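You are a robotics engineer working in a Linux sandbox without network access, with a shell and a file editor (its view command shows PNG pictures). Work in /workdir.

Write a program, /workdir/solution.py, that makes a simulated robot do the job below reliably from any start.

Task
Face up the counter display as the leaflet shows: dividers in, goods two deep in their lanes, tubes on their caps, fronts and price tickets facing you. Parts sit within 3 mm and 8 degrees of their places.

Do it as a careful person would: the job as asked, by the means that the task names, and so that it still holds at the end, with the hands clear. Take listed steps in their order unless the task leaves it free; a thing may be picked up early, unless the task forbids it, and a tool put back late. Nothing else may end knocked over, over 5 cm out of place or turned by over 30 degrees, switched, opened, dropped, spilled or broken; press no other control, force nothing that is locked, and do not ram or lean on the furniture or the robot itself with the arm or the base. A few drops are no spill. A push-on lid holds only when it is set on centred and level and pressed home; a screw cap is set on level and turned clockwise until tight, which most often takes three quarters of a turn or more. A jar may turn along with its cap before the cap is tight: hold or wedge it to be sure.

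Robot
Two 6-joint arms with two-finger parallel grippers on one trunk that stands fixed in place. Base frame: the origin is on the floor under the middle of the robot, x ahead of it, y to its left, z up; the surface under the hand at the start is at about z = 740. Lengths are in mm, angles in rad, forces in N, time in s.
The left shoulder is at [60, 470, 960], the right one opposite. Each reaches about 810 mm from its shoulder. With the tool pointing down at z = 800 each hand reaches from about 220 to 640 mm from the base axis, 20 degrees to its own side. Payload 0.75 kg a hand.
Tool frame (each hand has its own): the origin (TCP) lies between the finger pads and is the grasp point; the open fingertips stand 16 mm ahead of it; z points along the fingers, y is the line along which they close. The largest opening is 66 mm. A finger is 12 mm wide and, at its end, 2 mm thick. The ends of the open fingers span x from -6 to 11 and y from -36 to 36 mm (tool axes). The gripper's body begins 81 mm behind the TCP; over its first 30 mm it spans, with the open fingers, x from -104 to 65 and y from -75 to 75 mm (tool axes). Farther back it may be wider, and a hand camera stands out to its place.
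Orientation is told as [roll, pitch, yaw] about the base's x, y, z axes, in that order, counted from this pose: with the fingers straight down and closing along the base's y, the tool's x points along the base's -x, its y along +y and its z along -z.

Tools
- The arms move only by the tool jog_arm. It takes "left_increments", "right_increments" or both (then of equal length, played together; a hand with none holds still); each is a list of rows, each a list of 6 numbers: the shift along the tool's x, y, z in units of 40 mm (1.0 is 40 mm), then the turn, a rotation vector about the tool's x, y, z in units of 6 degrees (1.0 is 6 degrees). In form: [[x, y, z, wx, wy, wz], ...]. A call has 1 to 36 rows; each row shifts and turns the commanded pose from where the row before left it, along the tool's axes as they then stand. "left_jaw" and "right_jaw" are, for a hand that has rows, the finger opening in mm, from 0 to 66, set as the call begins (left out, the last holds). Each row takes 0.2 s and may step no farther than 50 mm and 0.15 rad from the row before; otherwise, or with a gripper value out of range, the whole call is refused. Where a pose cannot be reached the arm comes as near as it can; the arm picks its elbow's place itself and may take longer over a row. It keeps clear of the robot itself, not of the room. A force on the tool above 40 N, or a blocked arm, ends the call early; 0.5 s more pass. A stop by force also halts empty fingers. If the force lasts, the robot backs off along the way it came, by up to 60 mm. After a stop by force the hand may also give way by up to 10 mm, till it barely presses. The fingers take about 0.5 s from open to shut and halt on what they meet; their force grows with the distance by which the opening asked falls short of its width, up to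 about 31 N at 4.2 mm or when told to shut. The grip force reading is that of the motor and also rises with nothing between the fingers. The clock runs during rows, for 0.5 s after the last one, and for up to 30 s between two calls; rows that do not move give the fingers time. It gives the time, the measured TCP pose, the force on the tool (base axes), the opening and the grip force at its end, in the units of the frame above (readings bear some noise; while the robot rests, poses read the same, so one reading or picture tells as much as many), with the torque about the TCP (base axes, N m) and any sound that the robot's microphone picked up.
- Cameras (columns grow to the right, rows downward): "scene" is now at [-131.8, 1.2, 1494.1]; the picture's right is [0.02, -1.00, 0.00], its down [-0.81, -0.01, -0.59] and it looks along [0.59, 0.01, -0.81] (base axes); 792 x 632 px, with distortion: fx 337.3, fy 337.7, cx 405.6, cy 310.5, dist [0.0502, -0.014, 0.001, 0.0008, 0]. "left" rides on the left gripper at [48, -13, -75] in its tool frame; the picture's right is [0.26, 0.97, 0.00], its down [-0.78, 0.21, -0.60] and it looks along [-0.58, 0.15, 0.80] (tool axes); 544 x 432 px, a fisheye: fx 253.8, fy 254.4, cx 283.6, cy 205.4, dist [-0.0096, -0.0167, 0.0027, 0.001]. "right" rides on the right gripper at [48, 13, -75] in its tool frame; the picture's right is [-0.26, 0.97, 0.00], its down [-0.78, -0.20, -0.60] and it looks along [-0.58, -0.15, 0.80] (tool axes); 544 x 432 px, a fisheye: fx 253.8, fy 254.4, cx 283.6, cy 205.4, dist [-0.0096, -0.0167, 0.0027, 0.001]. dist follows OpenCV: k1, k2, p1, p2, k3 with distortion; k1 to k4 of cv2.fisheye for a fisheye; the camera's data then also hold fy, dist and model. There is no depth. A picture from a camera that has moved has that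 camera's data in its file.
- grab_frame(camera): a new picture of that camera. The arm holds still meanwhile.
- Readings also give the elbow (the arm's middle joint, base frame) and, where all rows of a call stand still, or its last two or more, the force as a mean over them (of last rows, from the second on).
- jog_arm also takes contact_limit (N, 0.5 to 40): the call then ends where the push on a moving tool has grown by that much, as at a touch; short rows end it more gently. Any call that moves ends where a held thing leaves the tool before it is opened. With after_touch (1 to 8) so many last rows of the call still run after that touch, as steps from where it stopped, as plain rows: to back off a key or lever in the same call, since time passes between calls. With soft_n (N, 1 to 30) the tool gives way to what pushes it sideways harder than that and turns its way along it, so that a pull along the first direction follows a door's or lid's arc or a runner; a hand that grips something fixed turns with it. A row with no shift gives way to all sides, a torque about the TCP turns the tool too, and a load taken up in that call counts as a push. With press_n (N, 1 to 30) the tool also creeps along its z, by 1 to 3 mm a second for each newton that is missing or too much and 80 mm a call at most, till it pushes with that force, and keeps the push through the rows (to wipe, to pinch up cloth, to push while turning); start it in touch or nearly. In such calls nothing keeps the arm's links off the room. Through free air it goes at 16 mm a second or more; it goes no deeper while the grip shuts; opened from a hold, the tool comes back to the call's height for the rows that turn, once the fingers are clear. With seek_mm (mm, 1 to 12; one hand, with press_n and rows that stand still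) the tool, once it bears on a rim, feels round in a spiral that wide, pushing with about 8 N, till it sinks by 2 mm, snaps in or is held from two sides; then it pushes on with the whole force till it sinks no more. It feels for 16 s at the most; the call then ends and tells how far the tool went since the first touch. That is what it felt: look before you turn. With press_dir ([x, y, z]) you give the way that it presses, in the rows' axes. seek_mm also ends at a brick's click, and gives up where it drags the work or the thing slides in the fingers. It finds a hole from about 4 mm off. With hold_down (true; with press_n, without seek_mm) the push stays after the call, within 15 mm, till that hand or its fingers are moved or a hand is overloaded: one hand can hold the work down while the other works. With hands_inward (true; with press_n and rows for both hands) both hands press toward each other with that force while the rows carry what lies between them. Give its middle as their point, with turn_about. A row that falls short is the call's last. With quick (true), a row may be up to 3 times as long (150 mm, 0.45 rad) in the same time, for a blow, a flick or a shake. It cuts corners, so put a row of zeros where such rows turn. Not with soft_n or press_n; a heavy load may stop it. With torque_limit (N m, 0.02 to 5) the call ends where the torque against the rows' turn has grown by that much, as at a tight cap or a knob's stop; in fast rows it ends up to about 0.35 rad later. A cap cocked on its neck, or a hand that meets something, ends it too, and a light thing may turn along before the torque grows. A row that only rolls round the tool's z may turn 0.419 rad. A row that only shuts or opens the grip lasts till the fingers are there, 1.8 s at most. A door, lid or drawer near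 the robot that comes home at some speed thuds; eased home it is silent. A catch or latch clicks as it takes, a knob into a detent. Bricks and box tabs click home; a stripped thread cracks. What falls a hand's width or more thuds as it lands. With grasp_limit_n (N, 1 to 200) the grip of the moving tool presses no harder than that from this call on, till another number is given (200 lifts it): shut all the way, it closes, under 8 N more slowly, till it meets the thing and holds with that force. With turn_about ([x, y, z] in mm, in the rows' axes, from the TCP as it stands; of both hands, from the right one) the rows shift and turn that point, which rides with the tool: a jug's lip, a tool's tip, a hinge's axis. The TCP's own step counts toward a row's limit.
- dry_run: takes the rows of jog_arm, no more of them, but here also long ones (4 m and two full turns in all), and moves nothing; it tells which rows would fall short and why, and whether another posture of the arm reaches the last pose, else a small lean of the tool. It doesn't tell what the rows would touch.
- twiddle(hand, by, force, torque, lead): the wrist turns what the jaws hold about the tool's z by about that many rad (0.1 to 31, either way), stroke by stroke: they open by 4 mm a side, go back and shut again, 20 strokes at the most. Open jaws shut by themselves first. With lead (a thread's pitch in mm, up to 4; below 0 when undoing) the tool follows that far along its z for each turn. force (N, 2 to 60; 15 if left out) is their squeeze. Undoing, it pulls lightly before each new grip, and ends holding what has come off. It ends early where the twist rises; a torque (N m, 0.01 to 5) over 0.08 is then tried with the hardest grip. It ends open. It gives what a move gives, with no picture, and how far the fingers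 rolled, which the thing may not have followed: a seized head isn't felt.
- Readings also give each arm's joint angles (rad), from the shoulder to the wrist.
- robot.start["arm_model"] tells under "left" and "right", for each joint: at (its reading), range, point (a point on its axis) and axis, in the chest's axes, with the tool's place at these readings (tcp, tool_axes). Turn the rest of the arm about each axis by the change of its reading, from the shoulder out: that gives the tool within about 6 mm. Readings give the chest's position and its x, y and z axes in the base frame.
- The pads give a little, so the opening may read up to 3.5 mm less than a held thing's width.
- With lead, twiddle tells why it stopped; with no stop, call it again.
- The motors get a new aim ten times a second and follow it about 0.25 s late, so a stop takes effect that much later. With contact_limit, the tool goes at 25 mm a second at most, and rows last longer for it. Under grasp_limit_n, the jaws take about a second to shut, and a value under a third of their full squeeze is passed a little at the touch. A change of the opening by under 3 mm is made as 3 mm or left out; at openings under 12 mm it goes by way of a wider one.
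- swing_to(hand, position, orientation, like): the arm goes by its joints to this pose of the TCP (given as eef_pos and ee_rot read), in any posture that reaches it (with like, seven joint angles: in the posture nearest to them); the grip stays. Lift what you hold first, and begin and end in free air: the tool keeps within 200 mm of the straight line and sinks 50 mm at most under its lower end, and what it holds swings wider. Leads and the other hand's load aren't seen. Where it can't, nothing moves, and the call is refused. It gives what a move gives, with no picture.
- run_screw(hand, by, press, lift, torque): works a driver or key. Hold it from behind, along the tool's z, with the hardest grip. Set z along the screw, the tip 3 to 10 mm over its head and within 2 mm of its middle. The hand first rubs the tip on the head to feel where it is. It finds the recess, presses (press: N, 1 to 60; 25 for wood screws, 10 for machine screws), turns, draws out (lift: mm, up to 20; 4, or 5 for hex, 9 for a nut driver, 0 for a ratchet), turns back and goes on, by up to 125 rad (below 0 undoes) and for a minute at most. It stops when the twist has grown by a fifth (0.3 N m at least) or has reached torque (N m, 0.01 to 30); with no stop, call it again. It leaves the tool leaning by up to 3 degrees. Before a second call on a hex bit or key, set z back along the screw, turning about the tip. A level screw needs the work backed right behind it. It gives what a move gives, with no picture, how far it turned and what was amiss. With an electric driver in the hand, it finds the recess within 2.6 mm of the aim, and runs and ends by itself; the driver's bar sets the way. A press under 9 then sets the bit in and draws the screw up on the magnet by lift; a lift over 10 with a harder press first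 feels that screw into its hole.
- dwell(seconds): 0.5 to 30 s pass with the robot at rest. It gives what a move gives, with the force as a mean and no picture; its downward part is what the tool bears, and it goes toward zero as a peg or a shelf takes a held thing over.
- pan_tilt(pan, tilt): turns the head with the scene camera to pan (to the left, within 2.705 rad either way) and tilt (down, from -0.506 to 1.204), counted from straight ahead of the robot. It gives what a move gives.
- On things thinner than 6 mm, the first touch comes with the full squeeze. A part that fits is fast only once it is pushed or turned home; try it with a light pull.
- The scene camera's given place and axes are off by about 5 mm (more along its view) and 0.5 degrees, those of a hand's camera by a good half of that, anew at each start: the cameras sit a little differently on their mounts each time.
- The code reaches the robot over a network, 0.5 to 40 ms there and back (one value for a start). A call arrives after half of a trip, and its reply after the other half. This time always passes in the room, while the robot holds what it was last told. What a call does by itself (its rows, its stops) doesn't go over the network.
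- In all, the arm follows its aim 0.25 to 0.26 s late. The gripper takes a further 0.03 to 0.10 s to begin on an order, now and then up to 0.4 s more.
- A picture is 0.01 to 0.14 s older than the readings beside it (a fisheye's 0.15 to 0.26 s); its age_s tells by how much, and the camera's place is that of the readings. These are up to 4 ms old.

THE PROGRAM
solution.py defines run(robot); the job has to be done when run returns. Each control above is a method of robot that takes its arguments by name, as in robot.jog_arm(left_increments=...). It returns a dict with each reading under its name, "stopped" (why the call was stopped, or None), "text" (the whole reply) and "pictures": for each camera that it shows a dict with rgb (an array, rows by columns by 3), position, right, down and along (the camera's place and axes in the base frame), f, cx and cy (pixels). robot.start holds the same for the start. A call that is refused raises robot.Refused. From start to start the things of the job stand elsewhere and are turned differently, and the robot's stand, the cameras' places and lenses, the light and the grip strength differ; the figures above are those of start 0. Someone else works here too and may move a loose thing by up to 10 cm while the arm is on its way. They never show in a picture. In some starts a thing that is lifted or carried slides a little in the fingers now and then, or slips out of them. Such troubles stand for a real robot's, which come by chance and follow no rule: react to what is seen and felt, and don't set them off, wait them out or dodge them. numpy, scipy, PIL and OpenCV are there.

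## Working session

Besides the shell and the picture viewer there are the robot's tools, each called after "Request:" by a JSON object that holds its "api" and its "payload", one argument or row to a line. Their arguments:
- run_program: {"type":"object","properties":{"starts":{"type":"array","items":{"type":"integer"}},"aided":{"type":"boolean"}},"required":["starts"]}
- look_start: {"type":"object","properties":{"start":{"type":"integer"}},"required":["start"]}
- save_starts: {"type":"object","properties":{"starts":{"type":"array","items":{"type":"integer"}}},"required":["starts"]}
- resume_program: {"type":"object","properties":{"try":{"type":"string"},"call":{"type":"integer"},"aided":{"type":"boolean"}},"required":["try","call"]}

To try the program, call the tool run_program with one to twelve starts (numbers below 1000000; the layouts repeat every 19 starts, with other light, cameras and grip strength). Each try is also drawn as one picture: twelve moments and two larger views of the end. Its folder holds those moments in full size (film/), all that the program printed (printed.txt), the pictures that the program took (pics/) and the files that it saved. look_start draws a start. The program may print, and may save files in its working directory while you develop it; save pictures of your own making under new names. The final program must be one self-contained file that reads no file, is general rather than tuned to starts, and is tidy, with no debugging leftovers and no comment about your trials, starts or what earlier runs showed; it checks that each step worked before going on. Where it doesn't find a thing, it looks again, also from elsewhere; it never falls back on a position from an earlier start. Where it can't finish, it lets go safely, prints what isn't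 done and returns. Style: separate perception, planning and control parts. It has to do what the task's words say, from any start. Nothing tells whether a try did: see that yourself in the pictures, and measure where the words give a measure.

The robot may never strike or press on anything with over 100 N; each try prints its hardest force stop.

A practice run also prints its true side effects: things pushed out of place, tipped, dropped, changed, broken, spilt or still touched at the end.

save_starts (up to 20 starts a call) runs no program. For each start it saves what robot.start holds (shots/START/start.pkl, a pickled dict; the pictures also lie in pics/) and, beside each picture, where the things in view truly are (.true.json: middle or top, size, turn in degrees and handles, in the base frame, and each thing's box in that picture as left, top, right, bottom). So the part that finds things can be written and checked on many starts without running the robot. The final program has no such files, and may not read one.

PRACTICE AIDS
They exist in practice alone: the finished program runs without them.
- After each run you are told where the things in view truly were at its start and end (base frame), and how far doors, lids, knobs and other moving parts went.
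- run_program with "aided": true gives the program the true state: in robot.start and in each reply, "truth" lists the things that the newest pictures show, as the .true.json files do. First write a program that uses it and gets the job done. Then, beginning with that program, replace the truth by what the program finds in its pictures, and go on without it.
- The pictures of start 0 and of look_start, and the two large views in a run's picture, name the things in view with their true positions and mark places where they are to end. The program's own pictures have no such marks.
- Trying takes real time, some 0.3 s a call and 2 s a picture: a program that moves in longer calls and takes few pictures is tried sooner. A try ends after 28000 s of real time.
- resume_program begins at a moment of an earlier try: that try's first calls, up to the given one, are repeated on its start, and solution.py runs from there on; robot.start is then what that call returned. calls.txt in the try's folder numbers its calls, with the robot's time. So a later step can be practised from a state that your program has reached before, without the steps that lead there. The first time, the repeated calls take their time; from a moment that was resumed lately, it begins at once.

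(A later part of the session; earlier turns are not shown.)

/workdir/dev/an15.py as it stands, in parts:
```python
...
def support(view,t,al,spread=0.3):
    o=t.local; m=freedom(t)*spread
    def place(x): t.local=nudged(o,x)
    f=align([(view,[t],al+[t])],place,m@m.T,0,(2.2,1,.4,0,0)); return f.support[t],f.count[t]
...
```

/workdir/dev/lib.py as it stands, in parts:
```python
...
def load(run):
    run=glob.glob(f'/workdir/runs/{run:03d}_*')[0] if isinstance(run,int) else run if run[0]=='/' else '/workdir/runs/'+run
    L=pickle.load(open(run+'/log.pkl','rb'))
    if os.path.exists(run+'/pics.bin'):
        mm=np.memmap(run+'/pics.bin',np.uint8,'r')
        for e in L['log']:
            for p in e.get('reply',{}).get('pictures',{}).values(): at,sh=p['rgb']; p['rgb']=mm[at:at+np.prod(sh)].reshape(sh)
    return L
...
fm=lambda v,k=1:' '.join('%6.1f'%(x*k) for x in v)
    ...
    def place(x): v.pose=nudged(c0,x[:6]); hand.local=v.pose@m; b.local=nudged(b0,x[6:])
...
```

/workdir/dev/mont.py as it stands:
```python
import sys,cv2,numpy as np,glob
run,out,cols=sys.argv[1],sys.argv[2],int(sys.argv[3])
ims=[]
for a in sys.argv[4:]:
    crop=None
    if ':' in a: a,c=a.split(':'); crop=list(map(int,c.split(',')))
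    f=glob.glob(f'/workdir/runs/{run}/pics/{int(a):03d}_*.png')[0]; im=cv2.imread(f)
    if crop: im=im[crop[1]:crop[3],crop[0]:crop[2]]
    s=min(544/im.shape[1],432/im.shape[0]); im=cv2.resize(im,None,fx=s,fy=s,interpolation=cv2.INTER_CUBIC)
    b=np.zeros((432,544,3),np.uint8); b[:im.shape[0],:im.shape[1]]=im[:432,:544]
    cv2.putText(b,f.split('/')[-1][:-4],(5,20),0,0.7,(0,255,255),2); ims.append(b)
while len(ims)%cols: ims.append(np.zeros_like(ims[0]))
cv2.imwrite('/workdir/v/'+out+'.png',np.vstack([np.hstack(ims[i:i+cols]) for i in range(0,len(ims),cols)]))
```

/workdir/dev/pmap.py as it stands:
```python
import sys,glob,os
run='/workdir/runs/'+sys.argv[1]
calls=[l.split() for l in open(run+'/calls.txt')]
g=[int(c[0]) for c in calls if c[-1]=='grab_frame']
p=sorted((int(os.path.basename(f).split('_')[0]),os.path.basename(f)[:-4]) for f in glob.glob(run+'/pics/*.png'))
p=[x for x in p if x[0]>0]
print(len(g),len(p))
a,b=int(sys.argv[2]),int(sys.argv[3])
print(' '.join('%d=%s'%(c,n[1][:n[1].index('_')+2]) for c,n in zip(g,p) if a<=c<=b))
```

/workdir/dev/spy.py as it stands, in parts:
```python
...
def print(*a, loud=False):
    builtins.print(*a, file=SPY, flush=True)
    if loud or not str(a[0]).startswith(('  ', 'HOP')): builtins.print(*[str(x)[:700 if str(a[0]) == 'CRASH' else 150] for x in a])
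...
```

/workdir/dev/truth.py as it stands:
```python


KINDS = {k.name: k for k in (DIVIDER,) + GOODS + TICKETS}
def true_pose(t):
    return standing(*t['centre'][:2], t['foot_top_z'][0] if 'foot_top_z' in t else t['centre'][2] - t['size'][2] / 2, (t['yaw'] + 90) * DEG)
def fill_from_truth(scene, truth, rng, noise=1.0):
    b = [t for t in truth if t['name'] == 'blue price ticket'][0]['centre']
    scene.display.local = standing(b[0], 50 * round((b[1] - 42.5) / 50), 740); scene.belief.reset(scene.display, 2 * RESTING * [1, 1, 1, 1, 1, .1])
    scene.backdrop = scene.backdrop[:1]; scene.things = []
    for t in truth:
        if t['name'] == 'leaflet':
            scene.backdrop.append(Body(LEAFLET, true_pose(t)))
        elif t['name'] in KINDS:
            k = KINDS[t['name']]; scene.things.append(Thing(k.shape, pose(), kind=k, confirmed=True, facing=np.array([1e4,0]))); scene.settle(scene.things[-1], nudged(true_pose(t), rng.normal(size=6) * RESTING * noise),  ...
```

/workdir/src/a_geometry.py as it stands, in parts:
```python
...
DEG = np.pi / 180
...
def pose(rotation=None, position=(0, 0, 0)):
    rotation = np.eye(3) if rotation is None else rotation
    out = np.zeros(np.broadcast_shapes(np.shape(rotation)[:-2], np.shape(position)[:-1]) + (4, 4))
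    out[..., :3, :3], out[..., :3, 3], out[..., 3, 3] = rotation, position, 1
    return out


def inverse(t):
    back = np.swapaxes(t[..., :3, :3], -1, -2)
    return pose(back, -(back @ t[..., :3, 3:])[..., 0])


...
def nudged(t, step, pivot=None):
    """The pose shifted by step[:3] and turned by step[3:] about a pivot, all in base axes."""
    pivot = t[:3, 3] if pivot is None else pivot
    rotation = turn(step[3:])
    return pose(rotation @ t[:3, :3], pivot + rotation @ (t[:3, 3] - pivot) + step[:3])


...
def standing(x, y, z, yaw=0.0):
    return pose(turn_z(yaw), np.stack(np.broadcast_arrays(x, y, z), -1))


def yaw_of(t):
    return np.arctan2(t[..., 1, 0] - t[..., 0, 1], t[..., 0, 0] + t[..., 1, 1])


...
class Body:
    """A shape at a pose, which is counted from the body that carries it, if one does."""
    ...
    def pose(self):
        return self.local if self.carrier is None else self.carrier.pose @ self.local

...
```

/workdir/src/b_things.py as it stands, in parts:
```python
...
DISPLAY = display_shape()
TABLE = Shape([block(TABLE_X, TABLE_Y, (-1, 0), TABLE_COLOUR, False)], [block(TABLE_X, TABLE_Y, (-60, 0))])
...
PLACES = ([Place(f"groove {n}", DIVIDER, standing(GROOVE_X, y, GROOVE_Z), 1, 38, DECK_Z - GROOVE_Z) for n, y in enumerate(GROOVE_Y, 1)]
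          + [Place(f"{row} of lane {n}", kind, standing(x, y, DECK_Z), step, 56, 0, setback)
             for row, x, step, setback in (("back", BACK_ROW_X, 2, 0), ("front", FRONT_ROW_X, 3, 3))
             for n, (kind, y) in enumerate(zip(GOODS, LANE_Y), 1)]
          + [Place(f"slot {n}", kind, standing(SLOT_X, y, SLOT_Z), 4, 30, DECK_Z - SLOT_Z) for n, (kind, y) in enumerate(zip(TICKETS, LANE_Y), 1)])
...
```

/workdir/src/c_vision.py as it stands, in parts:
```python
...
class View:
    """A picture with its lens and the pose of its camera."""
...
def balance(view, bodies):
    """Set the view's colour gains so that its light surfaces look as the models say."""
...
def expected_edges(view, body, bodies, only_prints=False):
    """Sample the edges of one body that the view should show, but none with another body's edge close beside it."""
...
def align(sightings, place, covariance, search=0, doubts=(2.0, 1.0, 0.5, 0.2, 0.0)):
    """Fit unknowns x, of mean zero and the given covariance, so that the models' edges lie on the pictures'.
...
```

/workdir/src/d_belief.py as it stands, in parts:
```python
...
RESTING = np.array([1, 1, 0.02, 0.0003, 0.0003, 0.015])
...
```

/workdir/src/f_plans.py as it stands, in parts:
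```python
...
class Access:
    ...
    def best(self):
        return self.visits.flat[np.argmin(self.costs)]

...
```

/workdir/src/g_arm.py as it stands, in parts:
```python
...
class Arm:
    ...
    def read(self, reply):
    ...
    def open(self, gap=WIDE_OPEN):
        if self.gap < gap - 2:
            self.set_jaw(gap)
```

```bash
cd /workdir; cat dev/an35.py; python dev/an35.py | tail -30; python dev/pmap.py 035_start101 1 1200 | tr ' ' '\n' | grep _s | tr '\n' ' '; cat runs/035_start101/pics/008_scene.json | head -c 600; ls runs/035_start101/pics | head -12
```

```text
import glob,re,collections,sys,numpy as np
np.set_printoptions(precision=2,suppress=True)
R=collections.defaultdict(list)
for f in sorted(glob.glob('/workdir/runs/02[0-9]*/spy.txt')):
    t=open(f).read(); run=f.split('/')[-2]
    if 'CHECK step 4' not in t: continue
    cur={}; step=0; place=None; H=collections.defaultdict(dict)
    for l in t.split('\n'):
        m=re.match(r'HOP.*-> ((?:back|front) of lane \d)?',l)
        if m: place=m[1]
        m=re.match(r'  PLACED believed (\S+) (\S+) .*true (\S+) (\S+)',l)
        if m and place: H[place]={'put':np.array(m.groups(),float),'n':H[place].get('n',0)+1}
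        m=re.match(r'  CHECK step (\d)',l)
        if m: step=int(m[1])
        m=re.match(r'    ((?:back|front) of lane \d) believed (\S+) (\S+) .*true (\S+) (\S+)',l)
        if m: H[m[1]]['end' if step==4 else 'check']=np.array(m.groups()[1:],float)
    for p,h in H.items():
        if all(k in h for k in ('put','check','end')): R[p].append((run,h))
for p in sorted(R):
    print(p,len(R[p]),'n %.2f'%np.mean([h['n'] for _,h in R[p]]),end=' ')
    for k in ('put','check','end'):
        e=np.array([h['end'][2:]-h[k][:2] for _,h in R[p]]); print('|',k,e.mean(0),e.std(0),end=' ')
    print()
al=[h for p in R for _,h in R[p]]
c=np.array([np.linalg.norm(h['check'][:2]) for h in al]); tr=np.array([np.linalg.norm(h['end'][2:]) for h in al])
for lo,hi in ((0,1),(1,1.4),(1.4,1.7),(1.7,2),(2,3)): m=(c>=lo)&(c<hi); print(lo,hi,m.sum(),np.sort(tr[m])[-6:])
print()
for p in sorted(R):
    for run,h in R[p]:
        if np.linalg.norm(h['end'][2:])>=2.0: print(p,run,'n',h['n'],'put',h['put'],'check',h['check'],'end',h['end'])
front of lane 1 34 n 1.47 | put [ 0.07 -0.05] [0.5  0.45] | check [ 0.09 -0.21] [0.49 0.37] | end [ 0.35 -0.03] [0.37 0.42] 
front of lane 2 34 n 1.47 | put [0.29 0.14] [0.48 0.34] | check [0.17 0.14] [0.45 0.31] | end [0.31 0.18] [0.4 0.3] 
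front of lane 3 34 n 1.68 | put [-0.07  0.17] [0.34 0.34] | check [-0.09  0.13] [0.4  0.33] | end [0.08 0.08] [0.28 0.35] 
front of lane 4 34 n 1.15 | put [-0.23  0.01] [0.33 0.32] | check [-0.11 -0.05] [0.33 0.3 ] | end [-0.16 -0.04] [0.29 0.28] 
0 1 139 [1.4  1.6  1.7  1.7  1.7  1.97]
1 1.4 78 [1.97 1.97 1.97 2.09 2.09 2.21]
1.4 1.7 32 [2.02 2.02 2.02 2.15 2.3  2.7 ]
1.7 2 16 [1.89 2.04 2.04 2.09 2.39 2.7 ]
2 3 7 [1.6  1.7  2.02 2.09 2.12 2.6 ]

back of lane 1 021_start27 n 2 put [ 1.5 -0.1  2.7  0. ] check [1.6 0.1 2.7 0. ] end [1.9 0.3 2.7 0. ]
back of lane 1 022_start31 n 4 put [-0.5 -1.3 -0.3 -2. ] check [-0.6 -1.4 -0.3 -2. ] end [-1.2 -1.2 -0.3 -2. ]
back of lane 2 020_start5 n 1 put [-0.2  1.6 -0.3  2. ] check [-0.3  1.6 -0.3  2. ] end [-1.   1.8 -0.3  2. ]
back of lane 2 020_start6 n 1 put [-0.3  1.   0.7  2.1] check [-0.3  1.2  0.7  2.1] end [-0.8  1.8  0.7  2.1]
back of lane 2 022_start31 n 1 put [1.2 0.6 1.7 1.1] check [1.4 0.9 1.7 1.1] end [0.7 0.5 1.7 1.1]
back of lane 2 027_start64 n 2 put [ 0.   1.7 -0.3  2. ] check [-0.8  1.9 -0.3  2. ] end [-1.   2.2 -0.3  2. ]
back of lane 2 027_start66 n 1 put [-1.   1.  -2.3  0. ] check [-1.3  0.6 -2.3  0. ] end [-2.9  0.4 -2.3  0. ]
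back of lane 3 027_start62 n 1 put [-0.5  1.3 -1.3  2. ] check [-0.9  1.5 -1.3  2. ] end [-0.6  1.7 -1.3  2. ]
back of lane 4 027_start62 n 1 put [0.2 1.5 0.3 2. ] check [0.  1.6 0.3 2. ] end [-0.4  1.6  0.3  2. ]
back of lane 4 027_start64 n 2 put [-0.4  2.  -0.7  2. ] check [-0.6  2.4 -0.7  2. ] end [-0.9  2.2 -0.7  2. ]
back of lane 4 027_start67 n 1 put [-1.4 -0.4 -2.7  0. ] check [-1.8  0.3 -2.7  0. ] end [-2.7  0.3 -2.7  0. ]
front of lane 1 020_start1 n 2 put [ 0.4 -1.7  0.6 -2. ] check [ 0.5 -1.7  0.6 -2. ] end [-0.  -2.1  0.6 -2. ]
front of lane 1 021_start28 n 1 put [ 0.1 -1.4  0.6 -2. ] check [ 0.2 -1.3  0.6 -2. ] end [ 0.4 -1.1  0.6 -2. ]
front of lane 1 022_start32 n 1 put [-0.9 -1.3 -0.4 -2. ] check [-1.2 -1.3 -0.4 -2. ] end [-1.3 -1.7 -0.4 -2. ]
front of lane 1 024_start59 n 1 put [0.3 1.  0.6 2. ] check [0.4 2.2 0.6 2. ] end [0.4 2.  0.6 2. ]
front of lane 2 020_start1 n 4 put [ 2.3 -0.5  2.6  0. ] check [ 2.6 -0.3  2.6  0. ] end [ 2.3 -0.3  2.6  0. ]
front of lane 2 027_start62 n 2 put [-0.4  1.6  0.6  2. ] check [0.6 1.1 0.6 2. ] end [-0.1  1.6  0.6  2. ]
front of lane 3 021_start29 n 2 put [-0.6  1.7 -0.4  2. ] check [-0.9  1.7 -0.4  2. ] end [-0.5  1.7 -0.4  2. ]
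front of lane 4 020_start5 n 1 put [0.3 1.4 0.2 2. ] check [0.3 1.6 0.2 2. ] end [0.3 1.6 0.2 2. ]
front of lane 4 021_start29 n 1 put [ 0.1 -1.5 -0.8 -2. ] check [-0.2 -1.4 -0.8 -2. ] end [ 0.  -1.4 -0.8 -2. ]
6=008_s 33=046_s 74=096_s 108=135_s 148=179_s 179=213_s 220=257_s 253=292_s 288=329_s 330=373_s 365=410_s 416=463_s 451=499_s 493=542_s 525=575_s 560=611_s 597=649_s 624=676_s 658=711_s 701=755_s 732=786_s 785=840_s 823=878_s 865=920_s 905=960_s {"position": [-129.3, 0.0, 1497.2], "right": [0.0009, -1.0, 0.0], "down": [-0.784, -0.0007, -0.6208], "along": [0.6208, 0.0005, -0.784], "f": 395.2, "cx": 405.6, "cy": 310.5, "fy": 395.7, "dist": [0.0502, -0.014, 0.001, 0.0008, 0], "model": "radial", "age_s": 0.019}000_left.json
000_left.png
000_right.json
000_right.png
000_scene.json
000_scene.png
008_scene.json
008_scene.png
011_left.json
011_left.png
015_right.json
015_right.png
```

```bash
cd /workdir && sed -n 1,275p src/c_vision.py
```

```text
# ======================================================================
# Perception: cameras and edge tracking
# ======================================================================

MODEL_ERROR = 0.4
OPPONENT = np.array([[1 / 3, 1 / 3, 1 / 3], [1.0, -1.0, 0.0], [0.6, 0.6, -1.2]], np.float32)


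class View:
    """A picture with its lens and the pose of its camera."""

    def __init__(self, picture):
        self.rgb = picture["rgb"].astype(np.float32)
        self.fisheye = picture["model"] == "fisheye"
        self.focal = np.array([picture["f"], picture["fy"]])
        self.middle = np.array([picture["cx"], picture["cy"]])
        self.dist = np.array(picture["dist"], float)
        u, _, vt = np.linalg.svd(np.c_[picture["right"], picture["down"], picture["along"]])
        self.pose = pose(u @ vt, picture["position"])
        self.gain = np.ones(3)

    def distort(self, xy):
        k, r2 = self.dist, np.sum(xy * xy, -1, keepdims=True)
        if self.fisheye:
            return xy * (1 + r2 * (k[0] + r2 * (k[1] + r2 * (k[2] + r2 * k[3]))))
        r2 = np.minimum(r2, 3.0)
        cross = 2 * xy[..., :1] * xy[..., 1:]
        return (xy * (1 + r2 * (k[0] + r2 * (k[1] + r2 * k[4])))
                + cross * k[[2, 3]] + (r2 + 2 * xy * xy) * k[[3, 2]])

    def pixels(self, points, camera=None):
        camera = self.pose if camera is None else camera
        local = (np.asarray(points, float) - camera[:3, 3]) @ camera[:3, :3]
        if self.fisheye:
            r = np.linalg.norm(local[..., :2], axis=-1, keepdims=True) + 1e-9
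            xy = local[..., :2] / r * np.arctan2(r, local[..., 2:])
        else:
            xy = local[..., :2] / np.maximum(local[..., 2:], 1.0)
        return self.distort(xy) * self.focal + self.middle

    def rays(self, pixels):
        seen = (np.asarray(pixels, float) - self.middle) / self.focal
        xy = seen.copy()
        for _ in range(6):
            xy += seen - self.distort(xy)
        if self.fisheye:
            r = np.linalg.norm(xy, axis=-1, keepdims=True) + 1e-9
            local = np.concatenate([xy / r * np.sin(r), np.cos(r)], -1)
        else:
            local = unit(np.concatenate([xy, np.ones_like(xy[..., :1])], -1))
        return local @ self.pose[:3, :3].T

    def shows(self, pixels, margin=4):
        size = np.array(self.rgb.shape[1::-1]) - 1
        inside = np.all((pixels > margin) & (pixels < size - margin), -1)
        if self.fisheye:
            inside &= np.linalg.norm(pixels - self.middle, axis=-1) < IMAGE_CIRCLE - margin
        return inside

    def sample(self, pixels):
        """Balanced colours at any array of pixel positions."""
        flat = np.asarray(pixels, np.float32).reshape(len(pixels), -1, 2)
        parts = [cv2.remap(self.rgb, flat[i:i + 30000], None, cv2.INTER_LINEAR, borderMode=cv2.BORDER_REPLICATE)
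                 for i in range(0, len(flat), 30000)]
        return np.concatenate(parts).reshape(np.shape(pixels)[:-1] + (3,)) * self.gain.astype(np.float32)

    @cached_property
    def gradients(self):
        smooth = cv2.GaussianBlur(self.rgb, (0, 0), 1.5)
        return np.dstack([cv2.Sobel(smooth, -1, 1, 0), cv2.Sobel(smooth, -1, 0, 1)]) / 2

    def grid(self, step):
        rows, columns = np.mgrid[step // 2:self.rgb.shape[0]:step, step // 2:self.rgb.shape[1]:step]
        return np.stack([columns, rows], -1).astype(float)


def lit(paint, upward):
    """A paint's colour on faces whose normals point so far upward."""
    return paint * (0.6 + 0.4 * np.clip(upward, -0.5, 1))[..., None]


def render(view, bodies, pixels):
    """Depth, expected colour and body index (-1 for none) at a list of pixels."""
    rays, eye = view.rays(pixels), view.pose[:3, 3]
    depth, colour = np.full(len(rays), np.inf), np.tile(WALL_COLOUR, (len(rays), 1))
    owner = np.full(len(rays), -1)
    for index, body in enumerate(bodies):
        rotation = body.pose[:3, :3]
        found, paint, normal = body.shape.cast((eye - body.pose[:3, 3]) @ rotation, rays @ rotation)
        nearer = found < depth
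        depth[nearer], colour[nearer], owner[nearer] = found[nearer], lit(paint[nearer], normal[nearer] @ rotation[2]), index
    return depth, colour, owner


def balance(view, bodies):
    """Set the view's colour gains so that its light surfaces look as the models say."""
    pixels = view.grid(16).reshape(-1, 2)
    pixels = pixels[view.shows(pixels)]
    _, expected, owner = render(view, bodies, pixels)
    view.gain = np.ones(3)
    seen = view.sample(pixels) + 1
    light = (owner >= 0) & (expected.min(1) > 150) & (seen.min(1) > 50)
    if light.sum() > 8:
        view.gain = np.median(expected[light] / seen[light], 0)


@dataclass
class Edges:
    """Points on a body's visible edges, with the colour step expected across each."""
    body: Body
    points: np.ndarray
    pixels: np.ndarray
    normals: np.ndarray
    steps: np.ndarray
    noise: np.ndarray
    found: np.ndarray = None
    weight: np.ndarray = None


def expected_edges(view, body, bodies, only_prints=False):
    """Sample the edges of one body that the view should show, but none with another body's edge close beside it."""
    eye, spacing = transform(inverse(body.pose), view.pose[:3, 3]), 2.5 if only_prints else 5.0
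    ends = np.vstack([body.shape.marks] + [s.points[s.outline(eye)] for s in body.shape.solids if s.tracked and not only_prints])
    length = np.linalg.norm(np.diff(view.pixels(transform(body.pose, ends)), axis=1)[:, 0], axis=1)
    count = np.diff(np.floor(np.cumsum(np.r_[0, np.minimum(length, 700)]) / spacing)).astype(int)
    edge = np.repeat(np.arange(len(ends)), count)
    part = (np.arange(len(edge)) - np.repeat(np.cumsum(count) - count, count) + 0.5) / count[edge]
    run = ends[edge, 1] - ends[edge, 0]
    points = ends[edge, 0] + run * part[:, None]
    pixels = view.pixels(transform(body.pose, points))
    along = unit(view.pixels(transform(body.pose, points + 0.1 * unit(run))) - pixels)
    normals = along[:, ::-1] * [-1, 1]
    index = np.flatnonzero(view.shows(pixels, 6))
    distance = np.linalg.norm(points[index] - eye, axis=1)
    beside = np.clip(3 * view.focal[0] / distance, 2, 7)
    offsets = np.array(np.broadcast_arrays(-1.2, 1.2, -0.05, 0.05, -beside, beside))
    depth, colour, owner = render(view, bodies, (pixels[index] + offsets[..., None] * normals[index]).reshape(-1, 2))
    depth, colour, own = depth.reshape(6, -1), colour.reshape(6, -1, 3) @ OPPONENT.T, owner.reshape(6, -1) == bodies.index(body)
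    steps = colour[1] - colour[0]
    crisp = (np.linalg.norm(colour[3] - colour[2], axis=1) > 8) | (edge[index] < len(body.shape.marks))
    rivalled = (np.linalg.norm(colour[4:] - colour[:2], axis=2) > 18) & ~(own[4:] & own[:2])
    good = (crisp & ~rivalled.any(0) & (depth[2:4].max(0) > distance - 0.8) & (depth[:2].min(0) > distance - 25)
            & (np.linalg.norm(steps, axis=1) > 10))
    index = index[good]
    noise = np.hypot(1.0, MODEL_ERROR * view.focal[0] / distance[good])
    return Edges(body, points[index], pixels[index], normals[index], steps[good], noise)


def edge_response(view, edges, reach):
    """Offsets across the edges, and at each the strength of a colour step of the expected kind."""
    offsets = np.arange(-int(2 * reach) - 3, int(2 * reach) + 4) / 2
    across = edges.pixels[:, None] + offsets[:, None] * edges.normals[:, None]
    along = edges.normals[:, None, ::-1] * [1, -1]
    profile = sum(view.sample(across + t * along) for t in (-2, -1, 0, 1, 2)) @ OPPONENT.T / 5
    step = profile[:, 4:] - profile[:, :-4]
    wanted = np.broadcast_to(edges.steps[:, None], step.shape).copy()
    unsure = np.abs(edges.steps[:, 0]) < 0.5 * np.linalg.norm(edges.steps[:, 1:], axis=1) + 30
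    wanted[unsure, :, 0] = np.sign(step[unsure, :, 0]) * np.maximum(np.abs(wanted[unsure, :, 0]), 20)
    return offsets[2:-2], np.maximum(np.sum(step * unit(wanted), -1), 0)


def match_edges(view, edges, reach):
    """Find for each edge point the likeliest colour step within its reach."""
    if not len(edges.points):
        edges.found, edges.weight = edges.pixels, np.zeros(0)
        return
    offsets, strength = edge_response(view, edges, reach.max())
    inner = strength[:, 1:-1]
    enough = 0.35 * np.linalg.norm(edges.steps, axis=1, keepdims=True) + 6
    peak = (inner >= strength[:, :-2]) & (inner > strength[:, 2:])
    far = np.abs(offsets[1:-1]) / reach[:, None]
    merit = peak * (far <= 1) * np.tanh(inner / enough) * np.exp(-0.5 * far ** 2)
    best, rows = merit.argmax(1) + 1, np.arange(len(merit))
    before, top, after = (strength[rows, best + k] for k in (-1, 0, 1))
    fine = np.clip(0.25 * (after - before) / (2 * top - before - after + 1e-6), -0.25, 0.25)
    edges.found = edges.pixels + (offsets[best] + fine)[:, None] * edges.normals
    edges.weight = (merit.max(1) > 0) * np.clip((top - 4) / enough[:, 0], 0, 1)


def edge_merit(view, pixels, normals, steps):
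    """How well edges would lie on real ones, for each of several trial sets of their pixels."""
    at = np.clip(np.rint(pixels), 0, np.array(view.rgb.shape[1::-1]) - 1).astype(int)
    filters = ((normals[:, :, None] * (unit(steps) @ OPPONENT * view.gain)[:, None, :]).reshape(-1, 6)).astype(np.float32)
    strength = np.einsum("snk,nk->sn", view.gradients[at[..., 1], at[..., 0]], filters)
    size = np.linalg.norm(steps, axis=1)
    return np.clip(strength / (0.4 * size + 10), -0.3, 1) @ np.minimum(size, 60)


def print_evidence(view, body, bodies):
    """How much speaks for a body's prints being where they are expected; negative if they are not there."""
    edges = expected_edges(view, body, bodies, only_prints=True)
    shifts = corners((-1.5, 0, 1.5), (-1.5, 0, 1.5), (0,))[:, None, :2]
    best = edge_merit(view, edges.pixels + shifts, edges.normals, edges.steps).max()
    return best - 0.5 * np.minimum(np.linalg.norm(edges.steps, axis=1), 60).sum()


def best_shift(view, edge_sets, reach):
    """The shift in the picture that lays the expected edges best on real ones."""
    shifts = np.stack(np.meshgrid(*[np.arange(-reach, reach + 1, 2.0)] * 2), -1).reshape(-1, 2)
    parts = [np.vstack([getattr(e, k) for e in edge_sets]) for k in ("pixels", "normals", "steps")]
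    pixels, normals, steps = (part[::1 + len(part) // 300] for part in parts)
    merit = edge_merit(view, pixels + shifts[:, None], normals, steps)
    return shifts[np.argmax(merit * (1 - 0.15 * np.sum(shifts ** 2, 1) / reach ** 2))]


def likely_steps(view, edges, modes, count=4):
    """A few unlike mixes of some ways to move a body that lay its edges well on real ones, found by random trials."""
    body, keep = edges.body, slice(None, None, 1 + len(edges.points) // 200)
    steps = np.random.default_rng(0).uniform(-1, 1, (5000, 6)) @ modes.T
    poses = pose(Rotation.from_rotvec(steps[:, 3:]).as_matrix() @ body.local[:3, :3], body.local[:3, 3] + steps[:, :3])
    points = transform(body.pose @ inverse(body.local) @ poses, edges.points[keep])
    merit = edge_merit(view, view.pixels(points), edges.normals[keep], edges.steps[keep])
    for _ in range(count):
        best = np.argmax(merit)
        merit[np.linalg.norm(points - points[best], axis=2).mean(1) < 3.5] = -np.inf
        yield steps[best]


@dataclass
class Fit:
    """What an alignment found: its unknowns, their covariance and how well each body fits."""
    x: np.ndarray
    covariance: np.ndarray
    support: dict
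    count: dict


def align(sightings, place, covariance, search=0, doubts=(2.0, 1.0, 0.5, 0.2, 0.0)):
    """Fit unknowns x, of mean zero and the given covariance, so that the models' edges lie on the pictures'.

    sightings: (view, bodies to track, all bodies in that view) for each picture.
    place(x) sets the poses of the views and bodies. Each round looks for edges within so many standard
    deviations as its doubt says. With search, a shift of up to so many pixels is sought first.
    """
    prior, probe = np.linalg.inv(covariance), 1e-3 * np.sqrt(np.diag(covariance))
    x = np.zeros(len(prior))

    def across(values):
        place(values)
        return np.concatenate([np.sum(view.pixels(transform(e.body.pose, e.points)) * e.normals, 1) for view, e in sets])

    for doubt in ((None,) if search else ()) + tuple(doubts):
        place(x)
        sets = [(view, expected_edges(view, body, bodies)) for view, tracked, bodies in sightings for body in tracked]
        ends = np.cumsum([len(e.points) for _, e in sets])[:-1]
        here = across(x)
        slopes = np.stack([(across(x + p * d) - here) / p for p, d in zip(probe, np.eye(len(x)))], 1)
        noise = np.concatenate([e.noise for _, e in sets])
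        if doubt is None:
            reach = np.full(len(noise), 10.0)
            for view, _, _ in sightings:
                own = [e for v, e in sets if v is view]
                shift = best_shift(view, own, search)
                for edges in own:
                    edges.found, edges.weight = edges.pixels + shift, np.ones(len(edges.pixels))
        else:
            reach = 2 * noise + doubt * np.minimum(np.sqrt(np.sum(slopes @ covariance * slopes, 1)), 12)
            for (view, edges), part in zip(sets, np.split(reach, ends)):
                match_edges(view, edges, part)
        weight = np.concatenate([e.weight for _, e in sets])
        error = here - np.concatenate([np.sum(e.found * e.normals, 1) for _, e in sets])
        for width in (0.8, 0.6, 0.45, 0.35, 0.3):
            trust = weight / (1 + (error / (width * reach)) ** 2) ** 2 / (0.6 * reach) ** 2
            information = slopes.T @ (slopes * trust[:, None]) + prior
            step = -np.linalg.solve(information, slopes.T @ (trust * error) + prior @ x)
            x, error = x + step, error + slopes @ step
    place(x)
    support, count = {}, {}
    for (_, edges), good in zip(sets, np.split(weight * (np.abs(error) < 1.2 * noise), ends)):
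        support[edges.body] = support.get(edges.body, 0) + good.sum()
        count[edges.body] = count.get(edges.body, 0) + len(good)
    return Fit(x, np.linalg.inv(information), {b: support[b] / max(count[b], 1) for b in count}, count)
```

```bash
cd /workdir && cat > dev/off.py <<'E'
import sys; exec(open('/workdir/dev/lib.py').read())
run,x0,y0,pname,a,b=sys.argv[1],*map(float,sys.argv[2:4]),sys.argv[4],*map(int,sys.argv[5:7])
D=Body(DISPLAY,standing(x0,y0,740)); place=[p for p in PLACES if p.name==pname][0]
def view_of(f):
    p=json.load(open(f[:-4]+'.json')); p['rgb']=cv2.imread(f)[:,:,::-1]; return View(p)
for f in sorted(glob.glob(f'/workdir/runs/{run}/pics/*.png'),key=lambda f:int(os.path.basename(f).split('_')[0])):
    n=int(os.path.basename(f).split('_')[0])
    if not a<=n<=b or 'scene' in f: continue
    v=view_of(f); c0=v.pose
    T=Body(place.kind.shape,D.pose@place.local); t0=T.local
    if np.linalg.norm(T.centre-c0[:3,3])>450: continue
    al=[D,Body(TABLE,D.pose),T]+[Body(p.kind.shape,D.pose@p.local) for p in PLACES if p.step==1]
    balance(v,al); best=None
    if len(expected_edges(v,D,al).points)<80: continue
    for s in (50,25,0):
        def pl(x): v.pose=nudged(c0,x)
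        ft=align([(v,[D],al)],pl,np.diag(np.r_[12,12,12,.04,.04,.04]**2),s,(1,.6,.3,.15,.1,0,0))
        if best is None or ft.support[D]>best[0]: best=(ft.support[D],v.pose)
    c1=best[1]; v.pose=c1
    if best[0]<.4 or len(expected_edges(v,T,al).points)<30: continue
    def pl(x): v.pose=nudged(c1,x[:6]); T.local=nudged(t0,x[6:])
    ft=align([(v,[D,T],al)],pl,np.diag(np.r_[1.5,1.5,1.5,.005,.005,.005,RESTING*2.5]**2),0,(2,1,.4,0,0))
    off=inverse(t0)@T.pose; e=c1[:3,3]-T.centre
    if ft.support[T]>.4: print(os.path.basename(f)[:-4],'D %.2f T %.2f n %d'%(ft.support[D],ft.support[T],ft.count[T]),'off',fm(off[:2,3]),'yaw %.1f'%(yaw_of(off)/DEG),'sd',fm(np.sqrt(np.diag(ft.covariance))[6:8]),'far %.0f az %.0f'%(np.linalg.norm(e),np.arctan2(-e[1],-e[0])/DEG))
E
export OMP_NUM_THREADS=1 OPENBLAS_NUM_THREADS=1; (timeout 560 python dev/off.py 035_start101 408 -100 "back of lane 3" 130 1100 > /tmp/o1.txt 2>&1 &) ; timeout 560 python dev/off.py 035_start95 408 -50 "front of lane 2" 500 1100 > /tmp/o2.txt 2>&1; sleep 45; cat /tmp/o1.txt; echo; cat /tmp/o2.txt
```

```text
743_right D 0.48 T 0.56 n 134 off    0.4   -0.3 yaw -0.4 sd    0.7    1.0 far 253 az 54
746_right D 0.50 T 0.60 n 138 off    0.9    0.9 yaw 0.9 sd    0.7    1.0 far 254 az 54
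754_left D 0.57 T 0.75 n 159 off    1.0   -0.4 yaw -0.1 sd    0.5    0.4 far 244 az -8
775_left D 0.61 T 0.69 n 130 off    1.2   -0.9 yaw 0.7 sd    1.5    0.7 far 310 az -20
778_left D 0.59 T 0.55 n 127 off    0.6   -0.8 yaw 0.3 sd    1.5    0.7 far 309 az -20
783_left D 0.58 T 0.57 n 127 off    1.1   -1.0 yaw 0.2 sd    1.3    0.6 far 309 az -20
787_left D 0.57 T 0.63 n 130 off    3.1   -1.4 yaw 0.1 sd    1.2    0.6 far 311 az -20
791_right D 0.46 T 0.47 n 163 off    2.8   -0.8 yaw 1.2 sd    0.4    0.3 far 102 az -15
792_left D 0.60 T 0.53 n 128 off    1.8   -0.9 yaw 0.4 sd    1.5    0.7 far 310 az -20
794_right D 0.48 T 0.72 n 163 off    1.7   -0.8 yaw 1.5 sd    0.3    0.4 far 135 az -7
795_left D 0.59 T 0.73 n 130 off    1.1   -0.8 yaw 0.5 sd    1.5    0.7 far 309 az -20
797_right D 0.51 T 0.69 n 190 off    1.2   -0.2 yaw 0.0 sd    0.4    0.4 far 174 az -2
798_left D 0.61 T 0.73 n 131 off    1.1   -0.6 yaw 0.6 sd    1.5    0.7 far 309 az -20
815_left D 0.56 T 0.70 n 138 off    1.3   -0.7 yaw -1.3 sd    1.2    0.5 far 300 az 13
818_left D 0.51 T 0.72 n 143 off    1.4   -0.8 yaw -1.3 sd    1.2    0.5 far 300 az 13
821_left D 0.50 T 0.72 n 142 off    1.4   -0.8 yaw -1.3 sd    1.1    0.5 far 300 az 13
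825_left D 0.48 T 0.72 n 140 off    1.4   -0.8 yaw -1.2 sd    1.2    0.5 far 300 az 13
830_left D 0.50 T 0.73 n 138 off    1.4   -0.9 yaw -1.2 sd    1.2    0.4 far 300 az 13
833_left D 0.51 T 0.73 n 139 off    1.2   -0.9 yaw -1.3 sd    1.2    0.4 far 299 az 13
836_left D 0.51 T 0.73 n 139 off    1.2   -0.9 yaw -1.3 sd    1.2    0.5 far 299 az 13
948_left D 0.60 T 0.49 n 121 off    2.0   -0.2 yaw 1.0 sd    1.5    0.9 far 320 az -29
966_left D 0.65 T 0.49 n 156 off    0.7   -0.1 yaw 0.8 sd    1.3    0.4 far 259 az -3
969_left D 0.60 T 0.46 n 157 off    0.2    0.0 yaw 0.7 sd    1.3    0.4 far 258 az -3
974_left D 0.60 T 0.43 n 160 off    0.1   -0.0 yaw 0.8 sd    1.3    0.4 far 258 az -3
984_left D 0.59 T 0.47 n 162 off    0.7   -0.1 yaw 0.8 sd    1.4    0.4 far 259 az -3
994_left D 0.59 T 0.46 n 158 off    0.5   -0.2 yaw 0.7 sd    1.3    0.4 far 258 az -3
1004_left D 0.59 T 0.44 n 162 off    0.4   -0.0 yaw 0.8 sd    1.3    0.4 far 258 az -3
1008_left D 0.58 T 0.45 n 162 off    0.6   -0.1 yaw 0.7 sd    1.3    0.4 far 258 az -3
1013_left D 0.60 T 0.47 n 161 off    0.7   -0.1 yaw 0.7 sd    1.3    0.4 far 259 az -3
1016_right D 0.44 T 0.57 n 101 off    1.4    0.4 yaw -0.9 sd    0.4    0.4 far 151 az 34
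1017_left D 0.63 T 0.46 n 162 off    0.4   -0.0 yaw 0.8 sd    1.3    0.4 far 258 az -3
1019_right D 0.45 T 0.64 n 82 off    1.1    0.3 yaw 1.0 sd    0.5    0.5 far 190 az 36
1020_left D 0.64 T 0.48 n 159 off    0.6   -0.0 yaw 0.7 sd    1.3    0.4 far 259 az -3
1024_right D 0.48 T 0.56 n 142 off    1.2   -0.4 yaw -0.6 sd    0.5    0.5 far 225 az -1
1026_right D 0.60 T 0.43 n 163 off   -0.4    0.3 yaw -0.0 sd    0.6    0.6 far 263 az 29
```

```bash
cd /workdir && sleep 20; cat /tmp/o1.txt; echo; head -30 /tmp/o2.txt; pgrep -fa off.py
```

```text
743_right D 0.48 T 0.56 n 134 off    0.4   -0.3 yaw -0.4 sd    0.7    1.0 far 253 az 54
746_right D 0.50 T 0.60 n 138 off    0.9    0.9 yaw 0.9 sd    0.7    1.0 far 254 az 54
754_left D 0.57 T 0.75 n 159 off    1.0   -0.4 yaw -0.1 sd    0.5    0.4 far 244 az -8
775_left D 0.61 T 0.69 n 130 off    1.2   -0.9 yaw 0.7 sd    1.5    0.7 far 310 az -20
778_left D 0.59 T 0.55 n 127 off    0.6   -0.8 yaw 0.3 sd    1.5    0.7 far 309 az -20
783_left D 0.58 T 0.57 n 127 off    1.1   -1.0 yaw 0.2 sd    1.3    0.6 far 309 az -20
787_left D 0.57 T 0.63 n 130 off    3.1   -1.4 yaw 0.1 sd    1.2    0.6 far 311 az -20
791_right D 0.46 T 0.47 n 163 off    2.8   -0.8 yaw 1.2 sd    0.4    0.3 far 102 az -15
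792_left D 0.60 T 0.53 n 128 off    1.8   -0.9 yaw 0.4 sd    1.5    0.7 far 310 az -20
794_right D 0.48 T 0.72 n 163 off    1.7   -0.8 yaw 1.5 sd    0.3    0.4 far 135 az -7
795_left D 0.59 T 0.73 n 130 off    1.1   -0.8 yaw 0.5 sd    1.5    0.7 far 309 az -20
797_right D 0.51 T 0.69 n 190 off    1.2   -0.2 yaw 0.0 sd    0.4    0.4 far 174 az -2
798_left D 0.61 T 0.73 n 131 off    1.1   -0.6 yaw 0.6 sd    1.5    0.7 far 309 az -20
815_left D 0.56 T 0.70 n 138 off    1.3   -0.7 yaw -1.3 sd    1.2    0.5 far 300 az 13
818_left D 0.51 T 0.72 n 143 off    1.4   -0.8 yaw -1.3 sd    1.2    0.5 far 300 az 13
821_left D 0.50 T 0.72 n 142 off    1.4   -0.8 yaw -1.3 sd    1.1    0.5 far 300 az 13
825_left D 0.48 T 0.72 n 140 off    1.4   -0.8 yaw -1.2 sd    1.2    0.5 far 300 az 13
830_left D 0.50 T 0.73 n 138 off    1.4   -0.9 yaw -1.2 sd    1.2    0.4 far 300 az 13
833_left D 0.51 T 0.73 n 139 off    1.2   -0.9 yaw -1.3 sd    1.2    0.4 far 299 az 13
836_left D 0.51 T 0.73 n 139 off    1.2   -0.9 yaw -1.3 sd    1.2    0.5 far 299 az 13
948_left D 0.60 T 0.49 n 121 off    2.0   -0.2 yaw 1.0 sd    1.5    0.9 far 320 az -29
966_left D 0.65 T 0.49 n 156 off    0.7   -0.1 yaw 0.8 sd    1.3    0.4 far 259 az -3
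969_left D 0.60 T 0.46 n 157 off    0.2    0.0 yaw 0.7 sd    1.3    0.4 far 258 az -3
974_left D 0.60 T 0.43 n 160 off    0.1   -0.0 yaw 0.8 sd    1.3    0.4 far 258 az -3
984_left D 0.59 T 0.47 n 162 off    0.7   -0.1 yaw 0.8 sd    1.4    0.4 far 259 az -3
994_left D 0.59 T 0.46 n 158 off    0.5   -0.2 yaw 0.7 sd    1.3    0.4 far 258 az -3
1004_left D 0.59 T 0.44 n 162 off    0.4   -0.0 yaw 0.8 sd    1.3    0.4 far 258 az -3
1008_left D 0.58 T 0.45 n 162 off    0.6   -0.1 yaw 0.7 sd    1.3    0.4 far 258 az -3
1013_left D 0.60 T 0.47 n 161 off    0.7   -0.1 yaw 0.7 sd    1.3    0.4 far 259 az -3
1016_right D 0.44 T 0.57 n 101 off    1.4    0.4 yaw -0.9 sd    0.4    0.4 far 151 az 34
15017 timeout 560 python dev/off.py 035_start101 408 -100 back of lane 3 130 1100
```

```bash
cd /workdir && while pgrep -f off.py >/dev/null; do sleep 5; done; cat /tmp/o1.txt
```

```text
160_right D 0.42 T 0.51 n 110 off   -2.9    1.5 yaw 0.9 sd    0.4    0.7 far 63 az -74
395_left D 0.58 T 0.75 n 112 off    3.1   -0.1 yaw -0.6 sd    0.8    0.5 far 365 az -16
402_right D 0.42 T 0.43 n 102 off   -2.5    1.5 yaw -3.0 sd    0.5    0.7 far 241 az 97
422_left D 0.63 T 0.81 n 122 off   -1.9    0.5 yaw -0.9 sd    0.6    0.5 far 339 az -18
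425_left D 0.62 T 0.84 n 122 off   -1.7    0.3 yaw -1.3 sd    0.6    0.5 far 339 az -19
436_left D 0.61 T 0.83 n 122 off   -1.9    0.5 yaw -1.1 sd    0.6    0.5 far 339 az -19
443_left D 0.61 T 0.82 n 122 off   -1.8    0.5 yaw -1.1 sd    0.6    0.5 far 340 az -19
449_left D 0.61 T 0.80 n 125 off   -1.8    0.5 yaw -1.0 sd    0.7    0.5 far 340 az -19
452_left D 0.62 T 0.79 n 124 off   -2.2    0.6 yaw -1.1 sd    0.7    0.5 far 340 az -19
455_left D 0.66 T 0.68 n 106 off   -3.0    0.2 yaw -2.2 sd    0.7    0.6 far 333 az -37
460_right D 0.61 T 0.56 n 105 off   -2.4    1.9 yaw -0.9 sd    0.6    0.6 far 304 az 35
493_right D 0.40 T 0.83 n 128 off   -2.5    0.3 yaw -2.4 sd    0.6    0.5 far 259 az -33
500_left D 0.49 T 0.88 n 125 off   -2.2    0.3 yaw -3.1 sd    0.7    0.8 far 280 az -44
513_right D 0.63 T 0.81 n 115 off   -2.3    1.8 yaw -1.7 sd    0.5    0.5 far 301 az 27
516_right D 0.58 T 0.83 n 115 off   -2.2    1.9 yaw -1.8 sd    0.5    0.5 far 301 az 27
523_right D 0.57 T 0.86 n 115 off   -2.4    1.7 yaw -1.8 sd    0.5    0.5 far 301 az 27
530_right D 0.56 T 0.85 n 116 off   -2.4    1.8 yaw -1.7 sd    0.5    0.5 far 301 az 27
535_right D 0.63 T 0.86 n 117 off   -2.4    1.8 yaw -1.8 sd    0.5    0.5 far 301 az 27
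537_left D 0.46 T 0.87 n 128 off   -2.3   -0.0 yaw -3.4 sd    0.8    0.8 far 273 az -42
538_right D 0.64 T 0.82 n 117 off   -2.4    1.8 yaw -1.8 sd    0.5    0.5 far 302 az 27
588_left D 0.61 T 0.74 n 82 off   -1.4   -1.4 yaw -2.4 sd    0.9    1.2 far 370 az -51
591_left D 0.57 T 0.71 n 84 off   -1.3   -1.1 yaw -2.7 sd    0.9    1.2 far 371 az -51
603_left D 0.59 T 0.71 n 81 off   -1.7   -1.8 yaw -1.3 sd    0.9    1.2 far 371 az -51
605_right D 0.46 T 0.76 n 157 off   -2.6    1.9 yaw -1.3 sd    0.4    0.5 far 251 az 28
606_left D 0.61 T 0.69 n 82 off   -2.0   -1.8 yaw -1.0 sd    0.8    1.1 far 371 az -51
614_right D 0.45 T 0.45 n 125 off   -2.1    1.2 yaw -2.9 sd    0.3    0.7 far 180 az 74
624_left D 0.70 T 0.88 n 99 off   -1.9   -0.1 yaw -2.8 sd    0.9    1.0 far 363 az -44
627_left D 0.67 T 0.88 n 99 off   -1.8    0.1 yaw -2.8 sd    0.8    1.0 far 364 az -44
634_left D 0.64 T 0.87 n 99 off   -1.8   -0.2 yaw -2.8 sd    0.8    1.0 far 364 az -44
640_left D 0.67 T 0.86 n 98 off   -1.8    0.2 yaw -2.9 sd    0.8    0.9 far 364 az -44
643_left D 0.68 T 0.87 n 96 off   -1.7    0.2 yaw -2.9 sd    0.8    0.9 far 364 az -44
660_left D 0.54 T 0.86 n 68 off   -0.1   -0.3 yaw -1.5 sd    1.2    1.2 far 450 az -43
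663_left D 0.49 T 0.63 n 38 off   -1.0   -1.4 yaw 0.0 sd    1.4    1.5 far 423 az -43
689_left D 0.60 T 0.85 n 88 off   -1.6   -0.7 yaw -2.7 sd    0.8    1.1 far 372 az -53
704_left D 0.49 T 0.84 n 89 off   -1.9    0.0 yaw -2.6 sd    0.9    1.1 far 371 az -53
707_left D 0.55 T 0.85 n 86 off   -1.8   -0.3 yaw -2.6 sd    0.9    1.2 far 372 az -53
723_left D 0.59 T 0.83 n 85 off   -1.5   -0.7 yaw -2.6 sd    0.8    1.2 far 376 az -55
726_left D 0.50 T 0.78 n 84 off   -1.2   -0.7 yaw -2.3 sd    0.9    1.2 far 376 az -55
735_left D 0.48 T 0.74 n 88 off   -1.1   -0.9 yaw -2.5 sd    0.9    1.2 far 376 az -55
740_left D 0.49 T 0.75 n 85 off   -0.9   -1.0 yaw -2.5 sd    0.8    1.2 far 376 az -55
745_left D 0.52 T 0.78 n 88 off   -1.3   -0.9 yaw -2.6 sd    0.8    1.1 far 376 az -55
748_left D 0.47 T 0.59 n 76 off    1.3    2.3 yaw 0.6 sd    1.0    1.6 far 386 az -55
799_left D 0.49 T 0.70 n 90 off   -1.4    0.2 yaw -2.8 sd    1.1    1.6 far 340 az -55
830_right D 0.52 T 0.47 n 102 off   -1.4    1.0 yaw -0.9 sd    0.9    0.5 far 303 az -23
832_right D 0.56 T 0.41 n 142 off   -2.0    1.6 yaw -0.5 sd    0.7    0.6 far 286 az 4
834_right D 0.60 T 0.47 n 132 off   -1.3    0.4 yaw -0.0 sd    0.9    0.6 far 304 az -23
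836_right D 0.50 T 0.44 n 150 off   -1.3    1.4 yaw -0.3 sd    0.8    0.5 far 278 az 5
870_right D 0.48 T 0.42 n 161 off    0.0    1.3 yaw -0.2 sd    0.9    0.4 far 205 az -8
874_left D 0.61 T 0.43 n 70 off   -1.1   -1.5 yaw -0.0 sd    2.0    1.5 far 437 az -36
1020_right D 0.56 T 0.41 n 106 off   -1.0   -0.2 yaw -0.3 sd    1.4    1.1 far 336 az -36
```

```bash
cd /workdir && python dev/an35.py | head -9; python dev/mont.py 035_start101 a 3 395 398 402 422 455 460; python dev/pmap.py 035_start101 325 420
```

```text
back of lane 1 34 n 1.35 | put [ 0.41 -0.  ] [0.52 0.34] | check [ 0.17 -0.06] [0.44 0.42] | end [ 0.4  -0.15] [0.58 0.38] 
back of lane 2 34 n 1.38 | put [0.36 0.22] [0.41 0.41] | check [0.33 0.16] [0.46 0.35] | end [0.7  0.09] [0.48 0.39] 
back of lane 3 34 n 1.24 | put [-0.29  0.4 ] [0.33 0.33] | check [-0.1   0.29] [0.38 0.32] | end [-0.11  0.1 ] [0.43 0.38] 
back of lane 4 34 n 1.15 | put [-0.57  0.17] [0.34 0.37] | check [-0.36  0.05] [0.32 0.38] | end [0.27 0.08] [0.31 0.41] 
front of lane 1 34 n 1.47 | put [ 0.07 -0.05] [0.5  0.45] | check [ 0.09 -0.21] [0.49 0.37] | end [ 0.35 -0.03] [0.37 0.42] 
front of lane 2 34 n 1.47 | put [0.29 0.14] [0.48 0.34] | check [0.17 0.14] [0.45 0.31] | end [0.31 0.18] [0.4 0.3] 
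front of lane 3 34 n 1.68 | put [-0.07  0.17] [0.34 0.34] | check [-0.09  0.13] [0.4  0.33] | end [0.08 0.08] [0.28 0.35] 
front of lane 4 34 n 1.15 | put [-0.23  0.01] [0.33 0.32] | check [-0.11 -0.05] [0.33 0.3 ] | end [-0.16 -0.04] [0.29 0.28] 
0 1 139 [1.4  1.6  1.7  1.7  1.7  1.97]
361 361
330=373_s 331=374_r 333=376_r 342=385_r 343=386_l 345=389_r 346=390_l 350=394_r 351=395_l 355=399_r 356=400_l 358=402_r 359=403_l 365=410_s 366=411_r 368=413_r 376=421_r 377=422_l 379=424_r 380=425_l 389=435_r 390=436_l 396=442_r 397=443_l 402=448_r 403=449_l 405=451_r 406=452_l 409=455_l 413=460_r 416=463_s 417=464_r 419=466_rTraceback (most recent call last):
  File "/workdir/dev/mont.py", line 7, in <module>
    f=glob.glob(f'/workdir/runs/{run}/pics/{int(a):03d}_*.png')[0]; im=cv2.imread(f)
      ~~~~~~~~~~~~~~~~~~~~~~~~~~~~~~~~~~~~~~~~~~~~~~~~~~~~~~~~~^^^
IndexError: list index out of range
```

View /workdir/v/a.png

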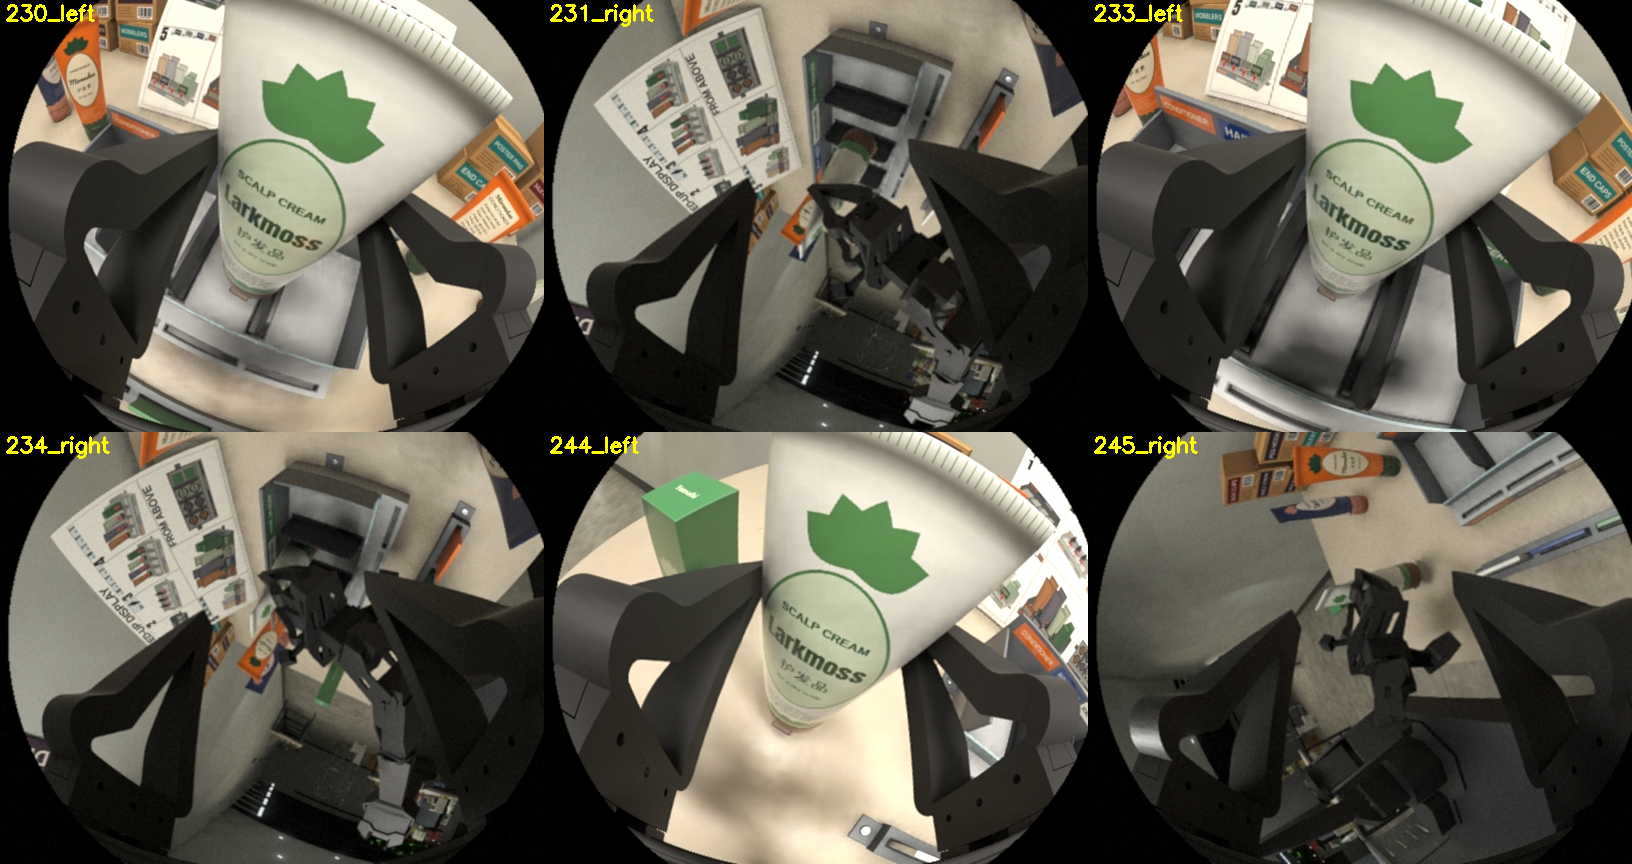

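```bash
cd /workdir && python dev/mont.py 035_start101 a 3 374 395 402 403 455 460
```

```text
(no output)
```

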